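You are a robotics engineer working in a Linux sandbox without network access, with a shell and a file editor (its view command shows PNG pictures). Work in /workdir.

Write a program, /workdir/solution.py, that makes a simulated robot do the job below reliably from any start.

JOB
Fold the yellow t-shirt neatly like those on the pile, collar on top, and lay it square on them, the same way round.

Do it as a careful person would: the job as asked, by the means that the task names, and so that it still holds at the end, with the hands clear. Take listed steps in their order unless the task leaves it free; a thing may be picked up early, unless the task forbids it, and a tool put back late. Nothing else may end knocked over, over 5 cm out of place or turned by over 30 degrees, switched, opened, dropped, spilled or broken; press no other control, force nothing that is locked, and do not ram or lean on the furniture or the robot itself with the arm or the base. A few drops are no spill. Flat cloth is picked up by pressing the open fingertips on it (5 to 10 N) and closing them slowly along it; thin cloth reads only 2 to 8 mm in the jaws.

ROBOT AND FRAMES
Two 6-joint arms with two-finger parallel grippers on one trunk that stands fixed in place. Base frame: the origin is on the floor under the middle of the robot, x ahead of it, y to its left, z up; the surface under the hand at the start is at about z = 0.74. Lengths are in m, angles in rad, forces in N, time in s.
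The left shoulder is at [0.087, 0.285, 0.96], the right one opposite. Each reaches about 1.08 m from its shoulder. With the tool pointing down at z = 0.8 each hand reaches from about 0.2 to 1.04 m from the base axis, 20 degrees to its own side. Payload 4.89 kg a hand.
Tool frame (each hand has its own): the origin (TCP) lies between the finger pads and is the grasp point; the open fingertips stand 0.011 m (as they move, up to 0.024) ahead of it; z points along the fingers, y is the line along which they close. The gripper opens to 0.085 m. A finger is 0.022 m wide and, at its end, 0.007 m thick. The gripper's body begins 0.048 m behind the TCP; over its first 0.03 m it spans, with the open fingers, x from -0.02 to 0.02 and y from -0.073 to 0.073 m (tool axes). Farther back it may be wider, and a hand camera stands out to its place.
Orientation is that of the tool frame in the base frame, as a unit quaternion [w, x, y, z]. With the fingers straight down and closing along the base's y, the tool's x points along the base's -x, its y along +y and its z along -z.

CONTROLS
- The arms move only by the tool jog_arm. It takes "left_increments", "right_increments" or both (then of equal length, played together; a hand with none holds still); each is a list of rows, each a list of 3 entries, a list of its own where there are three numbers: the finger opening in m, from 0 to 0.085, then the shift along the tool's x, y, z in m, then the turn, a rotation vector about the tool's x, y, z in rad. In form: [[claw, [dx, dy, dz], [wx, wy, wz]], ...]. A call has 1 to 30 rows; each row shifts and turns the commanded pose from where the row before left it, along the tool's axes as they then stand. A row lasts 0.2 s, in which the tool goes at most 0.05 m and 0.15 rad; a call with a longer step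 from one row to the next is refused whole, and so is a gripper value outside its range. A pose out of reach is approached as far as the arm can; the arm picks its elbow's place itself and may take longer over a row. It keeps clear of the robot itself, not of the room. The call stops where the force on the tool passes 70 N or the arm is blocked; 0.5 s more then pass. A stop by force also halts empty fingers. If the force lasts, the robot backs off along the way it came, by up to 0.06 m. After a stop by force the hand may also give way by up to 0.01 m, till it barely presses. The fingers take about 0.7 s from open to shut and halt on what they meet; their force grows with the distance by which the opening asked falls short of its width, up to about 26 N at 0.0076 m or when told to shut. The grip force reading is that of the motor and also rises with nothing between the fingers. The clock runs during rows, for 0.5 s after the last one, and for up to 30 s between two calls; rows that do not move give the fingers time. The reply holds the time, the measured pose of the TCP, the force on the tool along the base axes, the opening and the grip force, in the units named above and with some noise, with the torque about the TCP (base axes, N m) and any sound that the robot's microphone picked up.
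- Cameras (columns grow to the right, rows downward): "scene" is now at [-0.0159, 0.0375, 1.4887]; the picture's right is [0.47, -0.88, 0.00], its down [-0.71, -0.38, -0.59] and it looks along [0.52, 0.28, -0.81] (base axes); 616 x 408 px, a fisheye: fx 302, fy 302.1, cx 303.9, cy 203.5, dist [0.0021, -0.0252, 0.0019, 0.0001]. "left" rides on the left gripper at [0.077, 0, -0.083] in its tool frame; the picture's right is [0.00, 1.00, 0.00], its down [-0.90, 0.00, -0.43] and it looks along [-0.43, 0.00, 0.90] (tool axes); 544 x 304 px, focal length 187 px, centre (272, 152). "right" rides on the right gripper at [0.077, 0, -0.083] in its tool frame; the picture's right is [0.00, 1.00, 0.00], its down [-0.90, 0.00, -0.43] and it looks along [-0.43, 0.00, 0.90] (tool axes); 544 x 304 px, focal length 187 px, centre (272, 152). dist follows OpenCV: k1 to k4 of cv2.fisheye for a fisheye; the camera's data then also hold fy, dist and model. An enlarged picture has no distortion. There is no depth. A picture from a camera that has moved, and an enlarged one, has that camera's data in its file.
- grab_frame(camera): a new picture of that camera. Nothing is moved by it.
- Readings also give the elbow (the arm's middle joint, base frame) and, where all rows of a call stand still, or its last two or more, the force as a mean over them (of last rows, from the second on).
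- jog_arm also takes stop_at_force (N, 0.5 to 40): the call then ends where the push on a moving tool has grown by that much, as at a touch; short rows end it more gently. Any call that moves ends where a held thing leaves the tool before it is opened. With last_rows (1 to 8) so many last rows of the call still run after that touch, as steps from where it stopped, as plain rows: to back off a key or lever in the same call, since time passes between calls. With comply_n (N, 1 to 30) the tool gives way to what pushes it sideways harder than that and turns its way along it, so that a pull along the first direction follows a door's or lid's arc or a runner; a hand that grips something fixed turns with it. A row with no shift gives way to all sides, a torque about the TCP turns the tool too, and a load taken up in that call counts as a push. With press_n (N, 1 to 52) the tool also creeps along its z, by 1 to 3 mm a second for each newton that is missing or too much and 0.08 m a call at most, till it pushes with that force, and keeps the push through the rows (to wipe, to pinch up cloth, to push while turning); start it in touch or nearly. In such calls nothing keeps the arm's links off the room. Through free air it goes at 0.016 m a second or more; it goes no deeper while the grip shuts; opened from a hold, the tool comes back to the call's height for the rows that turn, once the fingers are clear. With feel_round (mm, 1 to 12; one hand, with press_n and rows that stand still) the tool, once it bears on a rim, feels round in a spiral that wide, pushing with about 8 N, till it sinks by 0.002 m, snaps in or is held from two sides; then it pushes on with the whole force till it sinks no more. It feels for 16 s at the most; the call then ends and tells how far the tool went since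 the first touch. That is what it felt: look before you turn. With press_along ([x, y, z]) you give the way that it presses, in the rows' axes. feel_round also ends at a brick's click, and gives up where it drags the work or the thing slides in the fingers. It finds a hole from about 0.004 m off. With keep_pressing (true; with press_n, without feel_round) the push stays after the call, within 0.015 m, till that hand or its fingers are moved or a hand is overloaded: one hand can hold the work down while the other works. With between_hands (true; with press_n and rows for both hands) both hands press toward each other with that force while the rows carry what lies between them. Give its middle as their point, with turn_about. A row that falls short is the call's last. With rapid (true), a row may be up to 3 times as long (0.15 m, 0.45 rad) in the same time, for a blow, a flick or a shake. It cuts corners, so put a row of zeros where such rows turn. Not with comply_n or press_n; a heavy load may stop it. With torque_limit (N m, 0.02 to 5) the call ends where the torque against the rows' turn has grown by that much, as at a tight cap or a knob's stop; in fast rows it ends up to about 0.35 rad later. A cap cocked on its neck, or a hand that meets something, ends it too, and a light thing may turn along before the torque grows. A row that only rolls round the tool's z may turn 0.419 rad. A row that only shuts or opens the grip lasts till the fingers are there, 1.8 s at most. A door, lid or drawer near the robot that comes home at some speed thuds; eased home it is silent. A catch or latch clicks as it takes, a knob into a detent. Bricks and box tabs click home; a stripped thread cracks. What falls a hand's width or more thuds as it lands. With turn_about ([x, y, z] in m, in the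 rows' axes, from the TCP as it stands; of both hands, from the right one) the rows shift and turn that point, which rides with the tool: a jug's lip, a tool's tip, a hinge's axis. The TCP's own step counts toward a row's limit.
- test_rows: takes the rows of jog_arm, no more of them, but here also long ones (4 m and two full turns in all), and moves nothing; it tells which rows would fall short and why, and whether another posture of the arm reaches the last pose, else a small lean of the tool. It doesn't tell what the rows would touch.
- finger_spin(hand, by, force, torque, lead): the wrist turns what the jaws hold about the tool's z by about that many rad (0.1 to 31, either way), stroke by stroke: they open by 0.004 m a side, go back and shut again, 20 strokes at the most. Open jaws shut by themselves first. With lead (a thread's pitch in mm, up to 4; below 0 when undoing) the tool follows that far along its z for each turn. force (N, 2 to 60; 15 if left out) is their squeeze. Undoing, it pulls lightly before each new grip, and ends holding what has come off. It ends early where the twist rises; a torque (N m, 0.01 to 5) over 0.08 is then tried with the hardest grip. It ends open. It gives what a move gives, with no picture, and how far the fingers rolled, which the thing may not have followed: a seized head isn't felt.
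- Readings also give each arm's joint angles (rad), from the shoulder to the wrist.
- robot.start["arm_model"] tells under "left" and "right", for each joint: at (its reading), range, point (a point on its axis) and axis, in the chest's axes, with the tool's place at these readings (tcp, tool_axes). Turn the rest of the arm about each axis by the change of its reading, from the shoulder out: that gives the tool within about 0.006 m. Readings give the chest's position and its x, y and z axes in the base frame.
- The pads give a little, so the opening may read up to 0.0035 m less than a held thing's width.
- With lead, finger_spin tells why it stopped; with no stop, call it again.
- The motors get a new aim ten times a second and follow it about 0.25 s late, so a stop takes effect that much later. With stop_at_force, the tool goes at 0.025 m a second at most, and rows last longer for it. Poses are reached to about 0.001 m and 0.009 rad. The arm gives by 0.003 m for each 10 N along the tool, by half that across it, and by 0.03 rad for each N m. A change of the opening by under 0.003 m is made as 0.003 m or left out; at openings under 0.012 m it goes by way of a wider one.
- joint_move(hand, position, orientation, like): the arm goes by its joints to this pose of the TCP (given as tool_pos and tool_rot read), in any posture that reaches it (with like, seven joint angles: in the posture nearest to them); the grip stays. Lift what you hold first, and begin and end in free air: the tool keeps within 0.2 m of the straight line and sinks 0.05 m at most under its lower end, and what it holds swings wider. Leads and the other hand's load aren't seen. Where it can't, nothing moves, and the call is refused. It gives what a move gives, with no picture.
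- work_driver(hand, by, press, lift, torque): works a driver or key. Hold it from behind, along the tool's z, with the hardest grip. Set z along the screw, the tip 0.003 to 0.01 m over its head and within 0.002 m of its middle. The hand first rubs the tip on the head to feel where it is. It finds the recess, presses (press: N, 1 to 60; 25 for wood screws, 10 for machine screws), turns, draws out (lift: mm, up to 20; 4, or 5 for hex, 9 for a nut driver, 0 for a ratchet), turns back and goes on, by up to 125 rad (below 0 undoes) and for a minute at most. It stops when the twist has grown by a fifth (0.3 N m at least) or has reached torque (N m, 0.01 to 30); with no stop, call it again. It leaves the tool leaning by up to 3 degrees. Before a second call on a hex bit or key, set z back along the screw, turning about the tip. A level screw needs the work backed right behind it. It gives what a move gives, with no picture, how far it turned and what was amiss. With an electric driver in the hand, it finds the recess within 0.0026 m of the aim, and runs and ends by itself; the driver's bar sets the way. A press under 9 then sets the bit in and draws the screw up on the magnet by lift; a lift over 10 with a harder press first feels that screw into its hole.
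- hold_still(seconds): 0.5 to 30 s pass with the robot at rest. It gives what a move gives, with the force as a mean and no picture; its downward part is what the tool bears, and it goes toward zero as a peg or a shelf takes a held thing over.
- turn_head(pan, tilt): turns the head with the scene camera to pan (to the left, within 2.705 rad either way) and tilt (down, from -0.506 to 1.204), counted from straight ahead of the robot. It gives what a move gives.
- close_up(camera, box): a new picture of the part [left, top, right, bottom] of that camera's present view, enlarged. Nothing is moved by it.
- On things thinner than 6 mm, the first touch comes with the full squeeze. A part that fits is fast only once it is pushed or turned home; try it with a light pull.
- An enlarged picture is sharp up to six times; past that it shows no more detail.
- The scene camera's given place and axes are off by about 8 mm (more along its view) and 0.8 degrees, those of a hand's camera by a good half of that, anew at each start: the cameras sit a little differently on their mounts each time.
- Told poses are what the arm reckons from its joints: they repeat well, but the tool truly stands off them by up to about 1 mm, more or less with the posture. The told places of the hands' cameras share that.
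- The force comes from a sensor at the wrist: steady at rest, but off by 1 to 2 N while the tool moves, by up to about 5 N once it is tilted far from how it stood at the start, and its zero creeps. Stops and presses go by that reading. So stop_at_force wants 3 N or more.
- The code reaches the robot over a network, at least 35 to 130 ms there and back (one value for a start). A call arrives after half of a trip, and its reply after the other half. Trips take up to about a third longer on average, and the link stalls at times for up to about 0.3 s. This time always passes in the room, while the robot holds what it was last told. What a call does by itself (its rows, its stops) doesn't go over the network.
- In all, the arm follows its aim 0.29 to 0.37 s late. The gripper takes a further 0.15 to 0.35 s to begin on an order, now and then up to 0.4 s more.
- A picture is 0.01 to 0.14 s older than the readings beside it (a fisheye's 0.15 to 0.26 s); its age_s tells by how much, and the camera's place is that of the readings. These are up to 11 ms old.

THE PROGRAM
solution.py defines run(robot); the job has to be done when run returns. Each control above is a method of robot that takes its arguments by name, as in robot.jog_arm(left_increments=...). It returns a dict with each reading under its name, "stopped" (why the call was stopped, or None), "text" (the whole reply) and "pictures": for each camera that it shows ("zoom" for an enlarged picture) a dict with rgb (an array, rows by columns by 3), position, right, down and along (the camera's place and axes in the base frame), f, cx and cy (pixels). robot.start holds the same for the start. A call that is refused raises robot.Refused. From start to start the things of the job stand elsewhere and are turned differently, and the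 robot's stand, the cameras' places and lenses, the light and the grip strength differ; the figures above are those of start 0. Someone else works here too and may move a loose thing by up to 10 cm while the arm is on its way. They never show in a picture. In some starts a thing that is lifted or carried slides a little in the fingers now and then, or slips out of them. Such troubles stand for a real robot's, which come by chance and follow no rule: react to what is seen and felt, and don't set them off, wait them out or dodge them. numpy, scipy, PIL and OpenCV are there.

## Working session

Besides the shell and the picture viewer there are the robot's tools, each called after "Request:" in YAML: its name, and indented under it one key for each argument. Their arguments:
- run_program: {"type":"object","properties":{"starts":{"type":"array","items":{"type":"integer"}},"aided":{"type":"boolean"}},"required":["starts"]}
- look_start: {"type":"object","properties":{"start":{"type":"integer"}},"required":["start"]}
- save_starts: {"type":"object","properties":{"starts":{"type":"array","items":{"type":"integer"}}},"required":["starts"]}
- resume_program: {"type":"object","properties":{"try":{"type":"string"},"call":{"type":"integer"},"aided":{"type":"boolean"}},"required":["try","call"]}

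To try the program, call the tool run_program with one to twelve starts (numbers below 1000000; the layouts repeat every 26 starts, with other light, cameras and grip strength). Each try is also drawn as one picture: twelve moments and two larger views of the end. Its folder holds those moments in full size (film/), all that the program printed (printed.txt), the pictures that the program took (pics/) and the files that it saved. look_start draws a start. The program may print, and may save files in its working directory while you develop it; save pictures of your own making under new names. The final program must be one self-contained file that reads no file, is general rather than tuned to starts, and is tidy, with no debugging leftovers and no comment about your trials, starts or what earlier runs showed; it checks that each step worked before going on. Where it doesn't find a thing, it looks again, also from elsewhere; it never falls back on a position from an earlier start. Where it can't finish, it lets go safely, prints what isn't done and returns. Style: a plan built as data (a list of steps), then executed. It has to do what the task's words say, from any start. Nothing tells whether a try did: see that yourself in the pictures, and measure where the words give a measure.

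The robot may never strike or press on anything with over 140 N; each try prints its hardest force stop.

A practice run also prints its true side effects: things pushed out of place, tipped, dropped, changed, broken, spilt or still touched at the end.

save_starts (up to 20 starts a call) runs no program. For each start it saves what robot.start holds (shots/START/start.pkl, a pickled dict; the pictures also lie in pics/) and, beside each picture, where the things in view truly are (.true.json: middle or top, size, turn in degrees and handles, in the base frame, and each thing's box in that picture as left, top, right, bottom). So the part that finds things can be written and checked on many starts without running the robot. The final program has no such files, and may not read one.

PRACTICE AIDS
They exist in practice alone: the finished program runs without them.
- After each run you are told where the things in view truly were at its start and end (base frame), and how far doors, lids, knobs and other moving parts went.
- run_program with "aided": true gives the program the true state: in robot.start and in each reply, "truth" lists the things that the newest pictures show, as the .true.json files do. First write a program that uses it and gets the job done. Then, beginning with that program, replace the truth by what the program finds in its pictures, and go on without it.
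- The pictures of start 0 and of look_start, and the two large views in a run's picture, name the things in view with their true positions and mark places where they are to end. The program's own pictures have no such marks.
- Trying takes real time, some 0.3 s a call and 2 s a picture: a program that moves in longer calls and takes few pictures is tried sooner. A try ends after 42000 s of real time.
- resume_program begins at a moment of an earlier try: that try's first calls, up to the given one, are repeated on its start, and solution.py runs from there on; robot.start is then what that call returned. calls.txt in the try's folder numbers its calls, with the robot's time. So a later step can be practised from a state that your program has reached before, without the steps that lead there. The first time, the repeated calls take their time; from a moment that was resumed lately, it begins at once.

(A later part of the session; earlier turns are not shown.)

```bash
cd /workdir; cat src/c_shirt.py src/d_tracks.py
```

```text
# ---------------------------------------------------------------- the shirt and the pile

LENGTH, HALF_WIDTH, SPAN = 0.43, 0.157, 0.54
FLAT_SHAPE = [(-0.215, 0.16), (0.09, 0.2), (0.22, 0.12)]
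WIDE_SHAPE = [(-0.16, 0.17), (0.17, 0.26)]
# A place to pinch at the outline, the way out of the cloth there, and how far it is below the shirt's end.
Grip = namedtuple("Grip", "place outward drop")


def neckline(view, seams, frame, half_width, depths):
    """How plainly the two arcs of a front neckline show below the frame's origin, from 0 to 1."""
    sweep = np.linspace(-0.9, 0.9, 41)
    best = 0.0
    for depth, skew, power in itertools.product(depths, np.linspace(-0.012, 0.012, 7), (2, 2.6)):
        sag = 1 - abs(sweep) ** power
        arcs = [frame.place(-(depth + rib) * sag, (half_width + 0.8 * rib) * sweep + skew * sag) for rib in (0, 0.015)]
        best = max(best, view.at(seams, np.vstack(arcs)).mean())
    return best


def straight_line(x, y):
    """Slope and offset of the line that most of these points follow."""
    first, second = np.triu_indices(len(x), max(len(x) // 4, 1))
    slope = np.median((y[second] - y[first]) / (x[second] - x[first]))
    return slope, np.median(y - slope * x)


class Collar:
    """A hollow of the outline between two corners, and the log odds that it is the collar."""

    def __init__(self, shirt, right, left):
        view, outline, count = shirt.view, shirt.outline, len(shirt.outline)
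        self.shirt, self.ends = shirt, {1: left, -1: right}
        chord = outline[left] - outline[right]
        width = np.linalg.norm(chord)
        self.frame = Frame((outline[left] + outline[right]) / 2, -left_of(chord))
        hollow = (right + np.arange((left - right) % count + 1)) % count
        middle = hollow[len(hollow) // 6:-(len(hollow) // 6)]
        rib = max(view.at(shirt.seams, outline[middle] - depth * shirt.normals[middle]).mean()
                  for depth in np.arange(0.011, 0.0175, 0.001))
        u, v = self.frame.measure(outline[hollow])
        arc = 1 - (2 * v / width) ** 2
        depth = -(u @ arc) / (arc @ arc)
        roughness = np.sqrt(np.mean((u + depth * arc) ** 2))
        shoulders = -self.frame.measure(outline[[(left + 15) % count, right - 15]])[0]
        u, v = self.frame.measure(view.xy)
        printed = (shirt.disc & (abs(u + 0.135) < 0.05) & (abs(v) < 0.05)).any()
        self.face_up = printed or neckline(view, shirt.seams, self.frame, width / 2, np.arange(0.04, 0.075, 0.003)) > 0.46
        self.odds = (6.7 * rib + 1.5 * printed + 180 * min(depth, 0.014) - 1060 * roughness
                     - 80 * abs(width - 0.102) - 34 * abs(shoulders - 0.022).sum() - 3.4)

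    def free_grip(self):
        """A grip beside the collar, on the side away from the shirt's bulk."""
        side = -1 if self.frame.measure(self.shirt.middle)[1] > 0 else 1
        return Grip(*self.shirt.edge_pinch(self.ends[side] + side * round(0.025 / SPACING), 0.012), 0.0)

    def depth(self):
        """How far the cloth reaches below the collar."""
        return self.shirt.extent(Frame(self.frame.origin, self.frame.v), 1, [0.0], 0.05)[0]

    def shoulder_grips(self):
        """Grips on either side, as far out as the outline runs on like a shoulder."""
        grips = []
        for side, end in self.ends.items():
            runs = np.arange(0.03, 0.101, SPACING)
            indices = (end + side * np.round(runs / SPACING).astype(int)) % len(self.shirt.outline)
            u, v = self.frame.measure(self.shirt.outline[indices])
            astray = (abs(u + 0.011 + 0.38 * runs) > 0.01 + 0.15 * runs) | (side * v < 0.04 + 0.6 * runs)
            best = max(np.argmax(np.append(astray, True)) - 7, 0)
            grips.append(Grip(*self.shirt.edge_pinch(indices[best], 0.012), runs[best] / 2))
        return grips


class Shirt:
    """The shirt as one view from above shows it."""

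    def __init__(self, view, mask):
        self.view, self.mask, self.area = view, mask, view.area(mask)
        self.cells = view.xy[mask]
        self.middle = self.cells.mean(0)
        self.seams = view.seams(mask & view.yellow)
        self.disc = view.grown(view.pale & largest_patch(mask, convex=True), -0.007)  # of the print on its chest
        self.outline = view.outline(mask)
        tangents = np.roll(self.outline, -5, 0) - np.roll(self.outline, 5, 0)
        self.normals = -left_of(tangents.T).T / np.maximum(np.linalg.norm(tangents, axis=1), 1e-9)[:, None]

    def flaps(self):
        """What sticks out of the shirt, as tip and outward direction, the largest first."""
        view = self.view
        bulk = view.grown(view.grown(self.mask, -0.04), 0.04)
        if not bulk.any():
            bulk = view.grown(self.mask, -0.015)
        reach = cv2.distanceTransform((~bulk).astype(np.uint8), cv2.DIST_L2, 5) * view.cell
        count, labels = cv2.connectedComponents((self.mask & (reach > 0.003)).astype(np.uint8))
        found = []
        for label in range(1, count):
            flap = labels == label
            tip = view.xy[flap & (reach > reach[flap].max() - 0.003)].mean(0)
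            found.append((reach[flap].sum(), tip))
        return [(tip, self.outward_at(tip)) for _, tip in sorted(found, key=lambda flap: -flap[0])]

    def ends(self, axis):
        """The two places of the outline that lie farthest apart, above all along this axis."""
        places = self.outline[::2]
        apart = places[:, None] - places
        spans = np.linalg.norm(apart, axis=2) + 0.5 * abs(apart @ axis)
        return places[list(np.unravel_index(np.argmax(spans), spans.shape))]

    def side_corner(self, ends):
        """The tip that stands farthest off the line between the ends, and its outward direction."""
        tip = self.outline[np.argmax(abs(Frame(ends[0], ends[1] - ends[0]).measure(self.outline)[1]))]
        return tip, self.outward_at(tip)

    def outward_at(self, tip):
        return unit(tip - self.cells[np.linalg.norm(self.cells - tip, axis=1) < 0.05].mean(0))

    def hollows(self):
        """Pairs of outline indices: two corners, a collar's width apart, with a hollow between them."""
        outline, count = self.outline, len(self.outline)
        before, after = outline - np.roll(outline, 4, 0), np.roll(outline, -4, 0) - outline
        bend = wrap(bearing(after.T) - bearing(before.T))
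        corners = np.flatnonzero((bend > 0.25) & (bend == maximum_filter1d(bend, 7, mode="wrap")))
        for first, second in itertools.permutations(corners, 2):
            steps, chord = (second - first) % count, outline[second] - outline[first]
            width = np.linalg.norm(chord)
            if 0.07 < width < 0.125 and steps * SPACING < 1.5 * width:
                depth = (outline[(first + np.arange(steps)) % count] - outline[first]) @ left_of(chord / width)
                if depth.min() > -0.004 and 0.004 < depth.max() < 0.04:
                    yield first, second

    def collar(self, expected=None):
        """The collar, if it lies free at the outline; the nearer to where it is expected, the poorer a likeness will do."""
        def odds(collar):
            if expected is None:
                return collar.odds
            return collar.odds + np.interp(np.linalg.norm(collar.frame.origin - expected), [0.04, 0.06, 0.15], [3, 0, -3])

        best = max((Collar(self, *ends) for ends in self.hollows()), key=odds, default=None)
        return best if best and odds(best) > -1 else None

    def edge_pinch(self, index, inset):
        """The place a little inside the outline at this index, and the outward direction there."""
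        index %= len(self.outline)
        return self.outline[index] - inset * self.normals[index], self.normals[index]

    def extent(self, frame, side, stations, band=0.005):
        """How far the cloth reaches to one side of the frame's axis at each station along it."""
        u, v = frame.measure(self.cells)
        return np.array([np.max(side * v[abs(u - station) < band], initial=-1.0) for station in stations])

    def side_edge(self, frame, side, stations):
        """The straight line that one side mostly follows, as slope and offset in the frame."""
        return straight_line(stations, side * self.extent(frame, side, stations))


class Spread:
    """How nearly the shirt lies like a flat one; top is the middle of its top edge and points away from the hem."""

    def __init__(self, shirt, top):
        self.shirt = shirt
        u, v = top.measure(shirt.outline)
        self.corners = corners = [shirt.outline[np.argmax(side * v - u)] for side in (1, -1)]
        hem, across = np.mean(corners, 0), corners[0] - corners[1]
        self.frame = frame = Frame(hem, top.origin - hem)
        self.length = np.linalg.norm(top.origin - hem)
        self.hem_width = np.linalg.norm(across)
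        self.skew = abs(unit(across) @ frame.u)
        self.tilt = abs(top.v @ frame.u)
        self.body = {side: shirt.extent(frame, side, np.arange(0.03, 0.24, 0.01)).min() for side in (1, -1)}
        self.sleeve = {side: shirt.extent(frame, side, np.arange(0.26, 0.42, 0.01)).max() for side in (1, -1)}
        ends = Frame(hem, frame.v)
        self.shoulder = {side: self.length - shirt.extent(ends, -1, [0.105 * side])[0] for side in (1, -1)}
        u, v = frame.measure(shirt.view.xy)
        panel = (abs(v) < 0.085) & (u > 0.04) & (u < self.length - 0.05)
        self.creases = np.mean(shirt.seams[panel] > 0.9) if panel.any() else 1.0
        self.drawn_out = self.length > 0.37 and self.hem_width > 0.06 and self.skew < 0.45 and shirt.area > 0.07
        self.hem_free = self.length > 0.22 and 0.22 < self.hem_width < 0.35 and self.skew < 0.4 and shirt.area > 0.075

    def flaw(self):
        """The worst departure from lying flat; up to 1 is good enough to fold."""
        return max(abs(self.length - LENGTH) / 0.027,
                   (2 * HALF_WIDTH - self.hem_width) / 0.035, self.skew / 0.1, self.tilt / 0.15,
                   (HALF_WIDTH - min(self.body.values())) / 0.025, max(self.shoulder.values()) / 0.045,
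                   self.creases / 0.04)

    def top_grips(self):
        """Grips on the top edge: on a sleeve where that lies out, else on the shoulder."""
        u, v = self.frame.measure(self.shirt.outline)
        grips = []
        for side in (1, -1):
            lateral, drop = (0.18, 0.065) if self.sleeve[side] > HALF_WIDTH + 0.03 else (0.135, 0.05)
            index = np.argmin(abs(side * v - lateral) + 3 * np.maximum(self.length - u - drop, 0))
            grips.append(Grip(*self.shirt.edge_pinch(index, 0.012), np.clip(self.length - u[index], 0, drop)))
        return grips

    def hem_grips(self):
        """Grips on the hem, a finger's width from its corners."""
        across = unit(self.corners[0] - self.corners[1])
        places = [corner - side * 0.02 * across for corner, side in zip(self.corners, (1, -1))]
        nearest = [self.shirt.outline[np.argmin(np.linalg.norm(self.shirt.outline - place, axis=1))] for place in places]
        return [Grip(place - 0.012 * left_of(across), left_of(across), -0.02) for place in nearest]


class Pack:
    """The folded shirt as a rectangle; its frame lies in its middle and points to the end that its print is farther from."""

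    def __init__(self, shirt):
        hull = cv2.convexHull(shirt.outline.astype(np.float32))[:, 0]
        if not shirt.disc.any():
            raise Trouble("the front of the shirt is not on top")
        centre, _, angle = cv2.minAreaRect(hull)
        disc = shirt.view.xy[shirt.disc].mean(0)
        frame = Frame(centre, max(along(np.radians(angle + np.arange(0, 360, 90))).T, key=lambda way: way @ (centre - disc)))
        for _ in range(2):
            fold = frame.measure(hull)[0].min()
            hem = np.median(shirt.extent(Frame(frame.origin, frame.v), -1, np.linspace(-0.07, 0.07, 15)))
            stations = np.linspace(fold + 0.03, hem - 0.02, 15)
            (slope, left), (other_slope, right) = (shirt.side_edge(frame, side, stations) for side in (1, -1))
            frame = Frame(frame.place((fold + hem) / 2, (left + right) / 2), frame.u + (slope + other_slope) / 2 * frame.v)
        self.frame, self.length, self.width = frame, hem - fold, left - right
        u, v = frame.measure(hull)
        self.sticking_out = max(abs(v).max() - self.width / 2, u.max() - self.length / 2)
        self.fill = cv2.contourArea(hull) / (np.ptp(u) * np.ptp(v))

    def flaw(self, pile):
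        """The worst departure from a shirt of the pile, which looks a little smaller for its round edges; up to 1 is neat."""
        return max(abs(self.length - pile.length - 0.006) / 0.02, abs(self.width - pile.width - 0.006) / 0.02,
                   self.sticking_out / 0.015, (1 - self.fill) / 0.18)

    def misfit(self, pile):
        """How far its edges are, at the worst, from those of the pile."""
        signs = np.array([[1, 1, -1, -1], [1, -1, -1, 1]])
        corners = self.frame.place(*signs * [[self.length / 2], [self.width / 2]])
        return abs(pile.frame.measure(corners) - signs * [[pile.length / 2 + 0.003], [pile.width / 2 + 0.003]]).max()


class Pile:
    """The folded shirt on top of the pile; its frame points from its middle to its collar."""

    def __init__(self, pictures, near, top=None):
        self.top = top or self.height_by_parallax(pictures, near)
        view = Map(pictures[-1:], near, 0.3, self.top - 0.008)
        mask = self.patch(view, near)
        if view.area(mask) < 0.025 or (mask & view.grown(~view.seen, 0.005)).any():
            raise Trouble("the pile is not in full view")
        centre, sides, angle = cv2.minAreaRect(view.outline(mask).astype(np.float32))
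        self.width, self.length = sorted(sides)
        axis = along(np.radians(angle + 90 * (sides[1] > sides[0])))
        seams = view.seams(mask)
        self.scores = [max(neckline(view, seams, Frame(centre + (self.length / 2 - setback) * way, way), half_width,
                                    np.arange(0.03, 0.07, 0.003))
                           for setback in (0, 0.008) for half_width in (0.04, 0.045, 0.05)) for way in (axis, -axis)]
        self.frame = Frame(centre, axis if self.scores[0] > self.scores[1] else -axis)
        self.pictures = pictures

    def distance(self, places):
        """How far the nearest of these places lies outside its edges."""
        u, v = self.frame.measure(places)
        return np.min(np.maximum(abs(u) - self.length / 2, abs(v) - self.width / 2))

    @staticmethod
    def patch(view, near):
        red = view.red & view.grown(view.grown(view.blue, 0.16), -0.16) & (np.linalg.norm(view.xy - near, axis=2) < 0.27)
        return largest_patch(view.grown(view.grown(red, -0.006), 0.006))

    def height_by_parallax(self, pictures, near):
        """The height at which the pictures agree best about where the pile is."""
        heights, misfits = np.arange(0.01, 0.12, 0.004), []
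        for height in heights:
            first, second = (self.patch(Map([picture], near, 0.3, height, 0.003), near) for picture in pictures)
            misfits.append((first ^ second).sum() / max((first | second).sum(), 1))
        return heights[np.argmin(misfits)] + 0.008


# ---------------------------------------------------------------- ways of handling cloth
# A track is one hand's list of poses: it hovers, takes hold, carries, lets go and rises.

BITE, SCOOP_LEAN = 0.021, 0.9
TOW = 0.18  # a folded shirt drawn by a corner turns about a point this far behind the grip
SLEW, LAG = 0.1, 0.007  # it trails this much nearer to lengthwise than its diagonal, and this much farther behind
REACH = 1.098


def view_pose(hand, spot, height=0.0, distance=0.35):
    """The most upright pose from which the hand's camera has this spot in the middle of its free view."""
    outward = unit(spot - arm_base(hand)[:2])
    poses = [pose(spot - distance * np.sin(lean) * outward, height + distance * np.cos(lean), 0, lean * outward, 0.085)
             for lean in np.arange(0, 1.2, 0.05)]
    return min(poses, key=lambda p: Posture(hand, p).strain)


def pinch(place, yaw, opening, lean=(0, 0), hover=0.13):
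    """Press the open fingertips on the cloth and close them along it."""
    return [pose(place, height, yaw, lean, opening) for height in (hover, 0.02, 0)] + [pose(place, 0, yaw, lean)]


def release(place, height, yaw, onward, lean=(0, 0), opening=0.025):
    """Set the cloth down, open, and wipe its pinched edge flat on the way out."""
    return [pose(place, height, yaw, lean), pose(place, height, yaw, lean, opening),
            pose(place + onward, height + 0.015, yaw, lean, opening), pose(place + onward, 0.13, yaw, lean, opening)]


def drag_out(tip, outward, line, turn, height):
    """Let the shirt hang free from one tip, turned by so much, then draw it out along the line."""
    grip, yaw = tip - 0.01 * outward, jaw_yaw(left_of(outward))
    turned = yaw + turn
    return [pinch(grip, yaw, 0.04, hover=0.15)
            + [pose(grip - 0.03 * outward, 0.24, yaw), pose((grip + line.origin) / 2, 0.44, yaw + turn / 2)]
            + [pose(line.origin, height, turned)] * 8
            + [pose(line.origin, 0.42, turned), pose(line.place(0.15), 0.26, turned), pose(line.place(0.41), 0.04, turned)]
            + release(line.place(0.44), 0.012, turned, 0.02 * line.u, opening=0.04)]


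def draw_aside(grip, way, distance):
    """Lift an edge a little and draw it this way, off what lies under it."""
    yaw = jaw_yaw(grip.outward)
    return (pinch(grip.place, yaw, 0.03) + [pose(grip.place + part * distance * way, 0.05, yaw) for part in (0.2, 0.75)]
            + release(grip.place + distance * way, 0.012, yaw, 0.025 * way))


def lay_out(grips, outward, flip, target, opening, spread, shear):
    """Let the shirt hang from two grips at one edge and draw it out along the target; a flip of -1 turns it over.

    To keep the arms apart, the hands lean toward each other by spread, and while they carry, along y by shear.
    """
    held = Frame((grips[0].place + grips[1].place) / 2, outward)
    turn = wrap(bearing(target.u) - bearing(flip * held.u))
    tracks = []
    for grip in grips:
        toe = wrap(bearing(grip.outward) - bearing(held.u))
        yaw, (ahead, aside) = jaw_yaw(held.u), held.measure(grip.place)
        length, end_yaw = LENGTH - grip.drop - 0.012, yaw + turn + flip * 0.6 * toe
        tilt, slant = -spread * np.sign(aside), np.array([0, shear * np.sign(aside)])
        track = pinch(grip.place, yaw + toe, opening, tilt * held.v)
        for part, height in ((0, 0.1), (0.35, 0.27), (0.7, 0.39), (1, 0.47)):
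            between = Frame((1 - part) * held.origin + part * target.origin, along(bearing(held.u) + part * turn))
            track.append(pose(between.place((1 - part) * ahead, aside), height - part * grip.drop,
                              (1 - part) * (yaw + toe) + part * end_yaw, tilt * between.v + slant))
        lean = tilt * flip * target.v
        track += [pose(target.place(u, flip * aside), height, end_yaw, lean + part * slant)
                  for u, height, part in ((0, length + 0.01, 1), (0.12, length - 0.1, 1), (length - 0.05, 0.05, 0.3))]
        tracks.append(track + release(target.place(length, flip * aside), 0.012, end_yaw, 0.025 * target.u, lean))
    return tracks


def fold_over(edge, inward, depth, hover, lean):
    """Carry an edge in an arch over a fold line that lies so deep inside it."""
    grip, yaw, reach = edge + 0.012 * inward, jaw_yaw(inward), depth - 0.012
    arch = [pose(grip + reach * (1 - np.cos(angle)) * inward, 0.003 + 0.0045 * angle + 0.7 * reach * np.sin(angle), yaw, lean)
            for angle in np.pi * np.array([0.2, 0.4, 0.6, 0.8])]
    return pinch(grip, yaw, 0.03, lean, hover) + arch + release(grip + 2 * reach * inward, 0.017, yaw, 0.025 * inward, lean)


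def fold_top_down(strip, length, tops, spread):
    """Both hands carry the top edge of the strip (lateral place: how far up it is there) down to its hem."""
    tracks, yaw = [], jaw_yaw(strip.u)
    for v, top in tops.items():
        start, end, lean = top - 0.016, length - top + 0.057, -spread * np.sign(v) * strip.v
        arch = [(start - 0.02, 0.04), (start - 0.1, 0.09), (end + 0.1, 0.09), (end + 0.03, 0.05)]
        tracks.append(pinch(strip.place(start, v), yaw, 0.04, lean)
                      + [pose(strip.place(u, v), height, yaw, lean) for u, height in arch]
                      + release(strip.place(end, v), 0.028, yaw, -0.03 * strip.u, lean))
    return tracks


def corner_grip(pack, middle, side, inset):
    """The grip on the pack's fold so far from one end of it, and the way to draw it, were its middle at this frame."""
    way = bearing(middle.u) + side * (bearing([-pack.length, pack.width]) + SLEW)
    return Frame(middle.place(BITE - pack.length / 2, side * (pack.width / 2 - inset)), along(way))


def tow_path(start, goal, first, second, straight):
    """Places and headings of a grip that tows the pack from the start to the goal, on a curve and then straight."""
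    begin, end = start.place(-TOW), goal.place(LAG - TOW - straight)
    controls = np.array([begin, begin + first * start.u, end - second * goal.u, end])
    t = np.linspace(0, 1, 200)[:, None] ** 2
    curve = np.hstack([(1 - t) ** 3, 3 * t * (1 - t) ** 2, 3 * t * t * (1 - t), t ** 3]) @ controls
    pivots = np.vstack([curve, goal.place(LAG - TOW - np.linspace(straight, 0, 20)[1:])])
    headings = np.unwrap(bearing(np.gradient(pivots, axis=0).T))
    places = pivots + TOW * along(headings).T
    run = np.r_[0, np.cumsum(np.linalg.norm(np.diff(places, axis=0), axis=1))]
    stops = np.linspace(0, run[-1], int(run[-1] / 0.03) + 2)
    return np.column_stack([np.interp(stops, run, c) for c in places.T]), np.interp(stops, run, headings)


def best_tow_path(hand, pack, pile, side, room):
    """The gentlest path, for a grip near one end of the pack's fold, that stays on the table and in reach."""
    base = arm_base(hand)[:2]

    def overreach(path):
        return max(0, np.linalg.norm(path[0] - base, axis=1).max() - REACH)

    def cost(path):
        places, headings = path
        middles = places - 0.115 * along(headings).T
        near = np.linalg.norm(middles - pile.frame.origin, axis=1) < 0.27
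        return (np.sum(np.diff(headings) ** 2 * (1 + 10 * near[1:])) + 0.01 * len(places)
                + 100 * overreach(path) + 30 * max(0, 0.13 - room.margin(middles).min()))

    aim = Frame(pile.frame.place(-0.004), pile.frame.u)  # the pack spreads that way when it is let go
    for inset in np.arange(0.018, 0.043, 0.003):
        start, goal = (corner_grip(pack, middle, side, inset) for middle in (pack.frame, aim))
        if np.linalg.norm(goal.origin - base) < REACH + 0.004:
            break
    handles = (0.01, 0.03, 0.06, 0.1, 0.15, 0.2, 0.3, 0.4)
    places, headings = min((tow_path(start, goal, *shape) for shape in itertools.product(handles, handles, (0.01, 0.06, 0.12))),
                           key=cost)
    radii = np.linalg.norm(places - base, axis=1, keepdims=True)
    return base + (places - base) * np.minimum(REACH / radii, 1), headings


def towing_pose(arms, hand, place, height, heading, wanted):
    """The pose, with level fingertips, that comes nearest to pointing back at the towed pack, but for the wanted swerve."""
    choices = sorted(itertools.product(np.arange(-2.1, 2.11, 0.1), np.arange(-0.3, 1.21, 0.05)),
                     key=lambda choice: 1.5 * abs(choice[0] - wanted) + abs(choice[1] - SCOOP_LEAN))
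    best, least = None, np.inf
    for swerve, tilt in choices:
        p = scoop_pose(place, height, heading + swerve, tilt)
        posture = Posture(hand, p)
        fault = max(0, posture.strain - 0.003)
        if fault < least - 0.001:
            fault += arms.intrusion(posture.spheres(), 0.02)
            if fault < least - 0.001:
                best, least = p, fault
        if least <= 0.001:
            break
    return best


def scoop_pose(place, height, backward, tilt=SCOOP_LEAN, opening=0.0):
    """One finger over the other, the hand standing off from its fingertips toward the bearing backward."""
    return pose(place, height, backward - np.pi / 2, -tilt * along(backward), opening)


def tow_onto_pile(arms, hand, places, headings, pile):
    """Slide one finger under the pack's corner, turn as the hand must stand at the end, close, and draw it onto the pile."""
    swerve = 0.9 * max((towing_pose(arms, hand, place, pile.top + 0.035, heading, 0)[3] + np.pi / 2 - heading
                         for place, heading in zip(places[-5:], headings[-5:])), key=abs)
    crossing = pile.top + 0.042 + 0.013 * abs(swerve)  # held askew, more of the pack has to climb the pile's edge
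    heights = np.interp(np.linalg.norm(places - places[-1], axis=1), [0, 0.065, 0.32, 0.42],
                        [pile.top + 0.021, crossing, crossing, 0.03])
    entry, opening = headings[0] + np.clip(swerve, -0.7, 0.7), 0.045
    low = (opening / 2 + 0.007) * np.sin(SCOOP_LEAN)
    track = [scoop_pose(places[0] + off * along(entry), height, entry, opening=opening)
             for off, height in ((0.05, 0.12), (0.05, low), (0.025, low), (0, low))]
    track += [scoop_pose(places[0], low, headings[0] + swerve, opening=jaws) for jaws in (opening, 0)]
    track += [towing_pose(arms, hand, *point, swerve) for point in zip(places[1:], heights[1:], headings[1:])]
    last, back = track[-1], 0.045 * along(headings[-1] + np.clip(swerve, -1.1, 1.1))
    return [track + [last + [*shift, rise, 0, 0, 0, 0.03] for shift, rise in (([0, 0], 0.004), (back, 0.006), (back, 0.1))]]
```

```bash
cd /workdir; cat src/e_job.py
```

```text
# ---------------------------------------------------------------- the job

# What a spreading move should leave: the shirt on these spots, longest along this axis, and its top edge if known.
Outcome = namedtuple("Outcome", "spots axis top")


def spots_along(line):
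    return [line.place(0.09), line.place(0.34)]


def streak(names, name):
    """How many times in a row the list ends with this name."""
    return len(list(itertools.takewhile(name.__eq__, reversed(names))))


class Job:
    """The steps of the job, and what they have found out."""

    def __init__(self, robot):
        self.robot, self.arms = robot, Arms(robot)
        self.room = self.pile = self.shirt = self.pack = None
        self.work = None  # where the spread shirt is to lie: from its middle toward its collar
        self.frame = None  # of the shirt as it is being folded: from its near end toward its collar
        self.length = LENGTH
        self.mount = {hand: np.zeros(3) for hand in SIDE}
        self.doubted = False
        self.pinched = {}  # the poses at which the hands last took hold

    # looking

    def sight_cameras(self):
        """Find how each hand's camera sits on its mount, over another background if need be."""
        for hand, side in SIDE.items():
            for spot in ([0.5, 0.2 * side], [0.7, 0.1 * side], None):
                p, picture = self.arms.at[hand], self.robot.grab_frame(camera=hand)["pictures"][hand]
                axes = tool_axes(p)
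                error = mount_error(picture, p[:3] - FINGERTIP * axes[:, 2], axes, self.arms.width[hand])
                if error is not None:
                    self.mount[hand] = error
                    break
                if spot:
                    self.arms.travel({hand: view_pose(hand, np.array(spot))})

    def hand_picture(self, hand, box):
        picture = self.robot.close_up(camera=hand, box=box)["pictures"]["zoom"]
        return {**picture, "position": picture["position"] + self.mount[hand] @ camera_axes(picture)}

    def survey(self):
        """Find the table, the shirt and the pile with the head's camera."""
        self.arms.travel({hand: pose([0.62, 0.3 * side], 0.56, 0, (1.0, 0), 0.085) for hand, side in SIDE.items()})
        pictures = []
        for pan in (0.0, -0.7, 0.7):
            self.robot.turn_head(pan=pan, tilt=0.85)
            self.robot.hold_still(seconds=0.5)
            pictures.append(self.robot.grab_frame(camera="scene")["pictures"]["scene"])
            room = Room(pictures)
            if room.pile is None and self.pile:
                room.pile = self.pile.frame.origin
            if room.shirt is not None and room.pile is not None:
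                self.room = room
                return
        raise Trouble("the shirt or the pile is not to be seen on the table")

    def picture_of(self, spot, height=0.0):
        hand = "left" if spot[1] > 0 else "right"
        self.arms.travel({hand: view_pose(hand, np.asarray(spot), height)})
        return self.hand_picture(hand, [122, 0, 422, 168])

    def floor_at(self, place):
        """The height of what lies under the shirt at this place."""
        return self.pile.top if self.pile.distance(place) < 0.02 else 0.0

    def see_shirt(self, spots, thickness):
        """Look down at the spots, and beyond them where the shirt goes on."""
        centre = np.mean(spots, 0)
        floor = self.floor_at(centre)
        pictures = [self.picture_of(spot, floor) for spot in spots]
        for _ in range(4):
            view = Map(pictures, centre, 0.48, floor + thickness)
            cloth = view.yellow & self.room.map.at(self.room.table, view.xy)
            mask = largest_patch(cloth)
            if view.area(mask) < 0.006:
                break
            cut = view.xy[mask & view.grown(~view.seen, 0.012)]
            if not len(cut):
                return Shirt(view, mask)
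            pictures.append(self.picture_of(cut[len(cut) // 2], floor))
        return None

    def look(self, spots, thickness=0.004):
        """See the shirt where it should be, or else search the table for it."""
        self.shirt = self.see_shirt(spots, thickness) if spots else None
        if self.shirt is None:
            self.survey()
            self.shirt = self.see_shirt([self.room.shirt], thickness)
        if self.shirt is None:
            raise Trouble("the shirt is not in full view")
        return self.shirt

    def take_pile(self, pile):
        """Go by this measure of the pile from now on, and keep the arms out of what may stand behind it."""
        self.pile, frame = pile, pile.frame
        away = frame.v * np.sign(frame.v @ (frame.origin - self.work.origin))
        self.arms.wall = Frame(frame.origin + (pile.width / 2 + 0.17) * away, away)

    def measure_pile(self):
        """Find the pile's place, size, height and collar end from close by, and choose a place to work."""
        near = self.room.pile
        aside = near + 0.16 * unit([0, -near[1]])
        pile = Pile([self.picture_of(spot, 0.04) for spot in (aside, near)], near)
        direction = [-1 if pile.frame.u[0] > 0 else 1, 0]  # the last fold turns the collar about
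        self.work = self.room.place_for(FLAT_SHAPE, direction)
        self.take_pile(pile)

    def check_pile(self):
        """See where the pile is now, since it may have been moved."""
        near = self.pile.frame.origin
        for searched in (False, True):
            try:
                pile = Pile([self.picture_of(near, self.pile.top)], near, self.pile.top)
                if max(abs(pile.length - self.pile.length), abs(pile.width - self.pile.width)) < 0.015:
                    return self.take_pile(pile)
            except Trouble as trouble:
                print(f"While looking at the pile: {trouble}.")
            if not searched:
                self.survey()
                near = self.room.pile
        raise Trouble("the pile is partly hidden")

    # handling

    def check_unmoved(self, hand, place):
        """Make sure that the cloth under a hovering hand still lies as it was seen."""
        before = self.shirt.view
        view = Map([self.hand_picture(hand, [122, 50, 422, 218])], place, 0.12, before.height)
        known = (view.yellow | view.blue) & (np.linalg.norm(view.xy - place, axis=2) < 0.045)
        changed = np.mean(view.yellow[known] != before.at(before.yellow, view.xy[known])) if known.any() else 0
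        self.doubted = changed > 0.3 and not self.doubted
        if self.doubted:
            raise Missed("the shirt is not where it was seen")

    def choose(self, candidates, hands=None, allowance=0.015):
        """The first of the candidates (lists of tracks) that the arms can follow, or else the nearest to that."""
        best, least = None, allowance
        for tracks in candidates:
            option, fault = self.arms.assign(tracks, hands)
            if fault < least:
                best, least = option, fault
            if fault < 0.002:
                break
        return best

    def take_hold(self, option):
        """Follow the tracks (hand: poses) till the fingers are shut on cloth; tell what remains of them."""
        if option is None:
            raise Trouble("the arms cannot do that there")
        arms = self.arms
        hand, poses = next(iter(option.items()))
        shut = first_shut(poses)
        arms.travel({hand: poses[0] for hand, poses in option.items()})
        self.check_unmoved(hand, poses[shut][:2])
        if len(option) == 1 and poses[shut][2] < TABLE_Z + 0.02 and self.pile.distance(poses[shut][:2]) < 0.06:
            arms.move({hand: [np.r_[arms.feel_down(hand, poses[shut - 1])[:6], 0]]})
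        else:
            arms.move({hand: poses[1:shut + 1] for hand, poses in option.items()})
            for hand, poses in option.items():
                p = poses[shut]
                if arms.width[hand] < 0.0014 and p[2] < TABLE_Z + 0.01:
                    arms.move({hand: pinch(p[:2], p[3], 0.045, p[4:6], hover=0.02)})
        if min(arms.width[hand] for hand in option) < 0.001:
            raise Missed("the fingers closed on nothing")
        self.pinched = {hand: poses[shut] for hand, poses in option.items()}
        return {hand: poses[shut + 1:] for hand, poses in option.items()}

    def perform(self, option):
        self.arms.move(self.take_hold(option))

    def tauten(self, tracks, most):
        """Part the hands at their tracks' first poses till the cloth between them is just taut; shift the tracks so."""
        arms = self.arms
        apart = unit(tracks["left"][0][:2] - tracks["right"][0][:2])

        def parted(by):
            return {hand: poses + np.r_[by / 2 * SIDE[hand] * apart, np.zeros(5)] for hand, poses in tracks.items()}

        widening = 0.0
        while True:
            if min(arms.width.values()) < 0.001:
                raise Trouble("the cloth slipped out of the fingers")
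            tension = np.subtract(arms.reply["right_wrist_force"], arms.reply["left_wrist_force"])[:2] @ apart / 2
            if tension > 2.5 or widening >= most:
                return parted(widening - max(tension - 3, 0) / 400)
            widening += 0.012
            arms.move({hand: poses[:1] for hand, poses in parted(widening).items()})

    def let_go(self):
        """Bring what hangs in the hands back to where it was taken, open both hands and raise them."""
        arms = self.arms
        for stage in ("return", "lower", "open", "rise"):
            tracks = {}
            for hand, p in arms.at.items():
                q, floor = p.copy(), TABLE_Z + (self.floor_at(p[:2]) if self.pile else 0)
                hanging = p[6] == 0 and p[2] > floor + 0.12 and hand in self.pinched
                if stage == "return" and hanging:
                    q = self.pinched[hand] + 0.08 * np.eye(7)[2]
                elif stage == "lower" and hanging:
                    q[2] = floor + 0.08
                elif stage == "open":
                    q[6] = max(p[6], 0.03)
                elif stage == "rise":
                    q[2] = max(p[2], floor + 0.18)
                if np.any(q != p):
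                    tracks[hand] = [q]
            try:
                if tracks:
                    arms.move(tracks)
            except (Trouble, self.robot.Refused) as trouble:
                print(f"While letting go: {trouble}.")

    # spreading

    def drag_by_flap(self, flaps):
        """Let the shirt hang by the first of these flaps that suits an arm, and draw it out in a line."""
        direction = along(0.45 * np.sign(self.pile.frame.origin[1]))  # on a slant, so that two hands can take it next
        line = Frame(self.work.origin - np.clip(self.work.origin[0] - 0.46, 0.18, 0.22) * direction, direction)
        turns = [wrap(bearing(line.u) - bearing(outward) - 0.15) for _, outward in flaps]
        self.perform(self.choose(drag_out(tip, outward, line, turn, height)
                                 for (tip, outward), least_turn in zip(flaps, turns) for height in (0.57, 0.52, 0.47)
                                 for turn in (least_turn, least_turn - 2 * np.pi * np.sign(least_turn))))
        return Outcome(spots_along(line), line.u, None)

    def free_collar(self, collar):
        """Draw the collar away from the rest, so that nothing lies under the shoulders."""
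        option = self.choose([[draw_aside(collar.free_grip(), collar.frame.u, 0.14)]])
        if option:
            self.perform(option)
            top = Frame(collar.frame.place(0.12), collar.frame.u)
            middle = Frame(self.shirt.middle + 0.06 * top.u, top.v)
            return Outcome([middle.place(-0.11), middle.place(0.11)], top.v, top)
        return None

    def lay(self, grips, outward, ways, slack, opening=0.03):
        """Draw the shirt out by two grips in the first of the ways (target and flip) that the arms can; tell the target."""
        spreads = (0.2, 0.35) if np.linalg.norm(grips[0].place - grips[1].place) < 0.19 else (0, 0.2)
        leans = [(spread, 0) for spread in spreads] + [(spreads[0], shear) for shear in (0.3, -0.3, 0.6, -0.6)]
        for target, flip in ways:
            option = self.choose(lay_out(grips, outward, flip, target, opening, *lean) for lean in leans)
            if option:
                tracks = self.take_hold(option)
                self.arms.move({hand: poses[:4] for hand, poses in tracks.items()})
                tracks = self.tauten({hand: poses[3:] for hand, poses in tracks.items()}, slack)
                self.arms.move({hand: poses[1:] for hand, poses in tracks.items()})
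                return target
        return None

    def face_down_ways(self, heading, face_up):
        """Ways to lay the shirt face down at the work place: on this heading, or else partly turned to it."""
        off_pile = np.sign(left_of(heading) @ (self.work.origin - self.pile.frame.origin))
        for swerve in (0, 0.5, -0.5, 1.4, -1.4, 1.0, -1.0, 1.9, -1.9):
            direction = along(bearing(heading) + off_pile * swerve)
            yield Frame(self.work.origin - LENGTH / 2 * direction, direction), -1 if face_up else 1

    def lay_by_top(self, grips, outward, face_up):
        line = self.lay(grips, outward, self.face_down_ways(self.work.u, face_up), 0.07)
        return line and Outcome(spots_along(line), line.u, Frame(line.place(LENGTH), line.u))

    def lay_by_hem(self, spread):
        ways = self.face_down_ways(-self.work.u, self.shirt.disc.any())
        grips = spread.hem_grips()
        line = self.lay(grips, grips[0].outward, ways, 2 * HALF_WIDTH + 0.01 - spread.hem_width)
        return line and Outcome(spots_along(line), line.u, Frame(line.place(0.02), -line.u))

    def lay_by_ends(self, ends):
        """Stretch the shirt between its two ends and draw it out sideways, so that its top edge comes free."""
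        across = unit(ends[0] - ends[1])
        outward = left_of(across)
        grips = [Grip(end - side * 0.011 * across, outward, 0.085) for end, side in zip(ends, (1, -1))]
        places = (self.room.place_for(WIDE_SHAPE, along(side * angle))
                  for angle in (1.1, 2.04, 0.7, 2.44, 0.3, 2.84) for side in (1, -1))
        ways = ((Frame(place.place(-0.165), place.u), 1 if place.u @ outward > 0 else -1) for place in places)
        line = self.lay(grips, outward, ways, SPAN + 0.03 - np.linalg.norm(ends[0] - ends[1]), 0.04)
        return line and Outcome([line.place(0.22, -0.13), line.place(0.22, 0.13)], line.v, Frame(line.place(0.35), line.u))

    def fit_to_fold(self, spread, lays):
        """Whether the shirt lies well enough; the more lays it has had, the less is asked."""
        in_place = spread.frame.u @ self.work.u > 0.95 and np.linalg.norm(self.shirt.middle - self.work.origin) < 0.09
        sleeves_out = min(spread.sleeve.values()) > HALF_WIDTH + 0.07 - 0.012 * lays
        return in_place and sleeves_out and not self.shirt.disc.any() and spread.flaw() < 0.7 + 0.15 * lays

    def spreading_moves(self, collar, spread, axis, made):
        """The moves (name, method, arguments) that suit the shirt as it lies, the best first, after those just made."""
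        shirt, last, lays = self.shirt, made[-1] if made else None, streak(made, "shoulders")
        ends = shirt.ends(axis)
        if len(made) < 10 and self.pile.distance(shirt.outline) > 0.04:
            by_shoulders = spread and ("shoulders", self.lay_by_top, spread.top_grips(), spread.frame.u, shirt.disc.any())
            if collar and spread.drawn_out and lays < 3:
                yield by_shoulders
            if collar and not spread.drawn_out:
                if collar.depth() < 0.2 and last != "collar":
                    yield "collar", self.free_collar, collar
                if made.count("neck") < 3:
                    yield "neck", self.lay_by_top, collar.shoulder_grips(), collar.frame.u, collar.face_up
            if spread and spread.hem_free and last != "hem":
                yield "hem", self.lay_by_hem, spread
            if spread and spread.drawn_out and lays < 2:
                yield by_shoulders
            if last == "ends" and shirt.area < 0.07:  # an end held two corners, so a third one stands out
                yield "flap", self.drag_by_flap, [shirt.side_corner(ends)] + shirt.flaps()[:3]
            if last and np.linalg.norm(ends[0] - ends[1]) > 0.42 and streak(made, "ends") < 2:
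                yield "ends", self.lay_by_ends, ends
        yield "flap", self.drag_by_flap, shirt.flaps()[:4]

    def spread_out(self):
        """Draw the shirt out by whatever lies free of it, till it lies flat and face down."""
        outcome, made = None, []
        for attempt in range(ROUNDS):
            if outcome:
                self.look(outcome.spots)
            else:
                self.look([self.room.shirt] if self.shirt is None else None)
            top = outcome and outcome.top
            collar = self.shirt.collar(top.origin if top and made[-1] != "ends" else None)
            top = collar.frame if collar else top
            spread = top and Spread(self.shirt, top)
            if collar and self.fit_to_fold(spread, min(made.count("shoulders"), 3)):
                self.frame, self.length = spread.frame, spread.length
                return
            try:
                for name, method, *arguments in self.spreading_moves(collar, spread, outcome.axis if outcome else UP[:2], made):
                    result = method(*arguments)
                    if result:
                        outcome, made = result, [name] if name == "flap" else made + [name]
                        break
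            except Trouble as trouble:
                print(f"While spreading the shirt: {trouble}.")
                self.let_go()
                if not isinstance(trouble, Missed):
                    outcome, made = None, []
        raise Trouble("the shirt would not lie flat")

    # folding

    def fold_in(self, side, stations):
        """Fold one side over the back, holding its edge at these stations along the shirt."""
        frame, half = self.frame, self.pile.width / 2 + 0.009
        stations = sorted(stations, key=lambda u: frame.place(u)[0])
        edges, ahead = self.shirt.extent(frame, side, stations), frame.u * np.sign(frame.u[0])
        leans = ((0, 0), (0, 0.35), (0.4, 0.35), (-0.4, 0), (0.7, 0.7))  # of the near hand and the far one
        self.perform(self.choose(([fold_over(frame.place(u, side * edge), -side * frame.v, edge - half, hover, lean * ahead)
                                   for u, edge, lean in zip(stations, edges, pair)]
                                  for pair in leans for hover in (0.13, 0.05)), allowance=0.035))

    def fold_side(self, side):
        self.fold_in(side, [0.03, self.length - 0.095])

    def check_side(self, side):
        """See that the folded side is straight, tuck in what sticks out, and set the frame by it."""
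        half = self.pile.width / 2 + 0.003
        stations = np.arange(0.015, self.length - 0.03, 0.01)
        for tucks in range(3):
            shirt, frame = self.look(spots_along(self.frame), 0.007), self.frame
            slope, offset = shirt.side_edge(frame, side, stations)
            in_place = abs(slope) < 0.1 and abs(side * (offset + slope * self.length / 2) - half) < 0.02
            excess = shirt.extent(frame, side, stations) - (side * (offset + slope * stations) if in_place else half)
            if excess.min() < -0.022:
                raise Trouble("the folded side is crooked")
            if excess.max() < 0.014:
                if side == 1:
                    self.frame = Frame(frame.place(0, offset - half), frame.u + slope * frame.v)
                return
            if tucks < 2:
                self.fold_in(side, [max(stations[np.argmax(excess)], 0.03)])
        raise Trouble("something sticks out of the folded side")

    def check_strip(self):
        """Set the frame on the middle line of the strip that both side folds have left."""
        stations = np.arange(0.04, self.length - 0.05, 0.01)
        (slope, left), (other_slope, right) = (self.shirt.side_edge(self.frame, side, stations) for side in (1, -1))
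        width = left - right + (slope - other_slope) * self.length / 2
        axis = Frame(self.frame.place(0, (left + right) / 2), self.frame.u + (slope + other_slope) / 2 * self.frame.v)
        across = Frame(axis.origin, axis.v)
        hem = -np.median(self.shirt.extent(across, 1, [-0.06, -0.05, 0.05, 0.06]))
        self.frame, self.length = Frame(axis.place(hem), axis.u), axis.measure(self.shirt.cells)[0].max() - hem
        if abs(width - self.pile.width) > 0.022 or abs(slope - other_slope) > 0.1 or abs(self.length - LENGTH) > 0.035:
            raise Trouble("the folded sides leave no even strip")

    def fold_top(self):
        strip = self.frame
        tops = {v: self.shirt.extent(Frame(strip.origin, strip.v), -1, [v])[0] for v in (0.068, -0.068)}
        self.perform(self.choose(fold_top_down(strip, self.length, tops, spread) for spread in (0.15, 0.25, 0.35)))

    def check_pack(self):
        """See that the shirt is now a rectangle of the pile's size."""
        self.pack = Pack(self.look([self.frame.place(self.length / 4)], 0.016))
        if self.pack.flaw(self.pile) > 1.25:  # drawing it along smooths it a little
            raise Trouble("the folded shirt is not square and of the pile's size")
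        if self.pile.distance(self.shirt.outline) < 0.06:
            raise Trouble("the folded shirt lies too near the pile to be drawn onto it")

    # stacking

    def tow_to_pile(self):
        pack, pile = self.pack, self.pile
        hand = "left" if pile.frame.origin[1] > 0 else "right"
        path = best_tow_path(hand, pack, pile, np.sign(self.arms.wall.u @ pile.frame.v), self.room)
        self.perform(self.choose([tow_onto_pile(self.arms, hand, *path, pile)], [hand], 0.025))

    def check_stack(self):
        """See that the shirt is still neat, and that no edge of the pile is far from its own."""
        pile = self.pile
        shirt = self.look([pile.frame.origin], 0.018)
        pack, view = Pack(shirt), shirt.view
        if pack.flaw(pile) > 1:
            raise Trouble("the shirt is no longer neat")
        bare = Pile.patch(view, pile.frame.origin) & ~view.grown(largest_patch(shirt.mask, convex=True), 0.025)
        if pack.misfit(pile) > 0.028 or view.area(bare) > 0.0005:
            raise Trouble("the shirt is off the pile's edges")

    def clear_hands(self):
        self.arms.travel({})


ROUNDS, SETBACKS = 14, 4

# After a trouble in a step, the plan goes on at the step that it names.
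Step = namedtuple("Step", "label purpose action arguments after_trouble")
PLAN = [
    Step("cameras", "sight the hands' cameras", Job.sight_cameras, (), "cameras"),
    Step("room", "find the table, the shirt and the pile", Job.survey, (), "room"),
    Step("pile", "measure the pile", Job.measure_pile, (), "room"),
    Step("spread", "spread the shirt flat and face down", Job.spread_out, (), "spread"),
    Step("left", "fold the left side in", Job.fold_side, (1,), "spread"),
    Step("left?", "find the left fold straight", Job.check_side, (1,), "spread"),
    Step("right", "fold the right side in", Job.fold_side, (-1,), "left?"),
    Step("right?", "find the right fold straight", Job.check_side, (-1,), "spread"),
    Step("strip?", "find the strip even", Job.check_strip, (), "spread"),
    Step("top", "fold the collar down to the hem", Job.fold_top, (), "right?"),
    Step("pile?", "find the pile again", Job.check_pile, (), "spread"),
    Step("pack?", "find the shirt neatly folded", Job.check_pack, (), "spread"),
    Step("stack", "draw it onto the pile", Job.tow_to_pile, (), "pile?"),
    Step("stack?", "find it square on the pile", Job.check_stack, (), "spread"),
    Step("clear", "take the hands clear", Job.clear_hands, (), "clear"),
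]


def run(robot):
    job, index, setbacks = Job(robot), 0, 0
    while index < len(PLAN):
        step = PLAN[index]
        try:
            step.action(job, *step.arguments)
            index += 1
        except (Trouble, robot.Refused) as trouble:
            print(f"Could not {step.purpose}: {trouble}.")
            job.let_go()
            setbacks += 1
            if setbacks > SETBACKS:
                print("Not done: " + "; ".join(step.purpose for step in PLAN[index:]) + ".")
                return
            index = [step.label for step in PLAN].index(step.after_trouble)
    print("Done: the folded shirt lies on the pile.")
```

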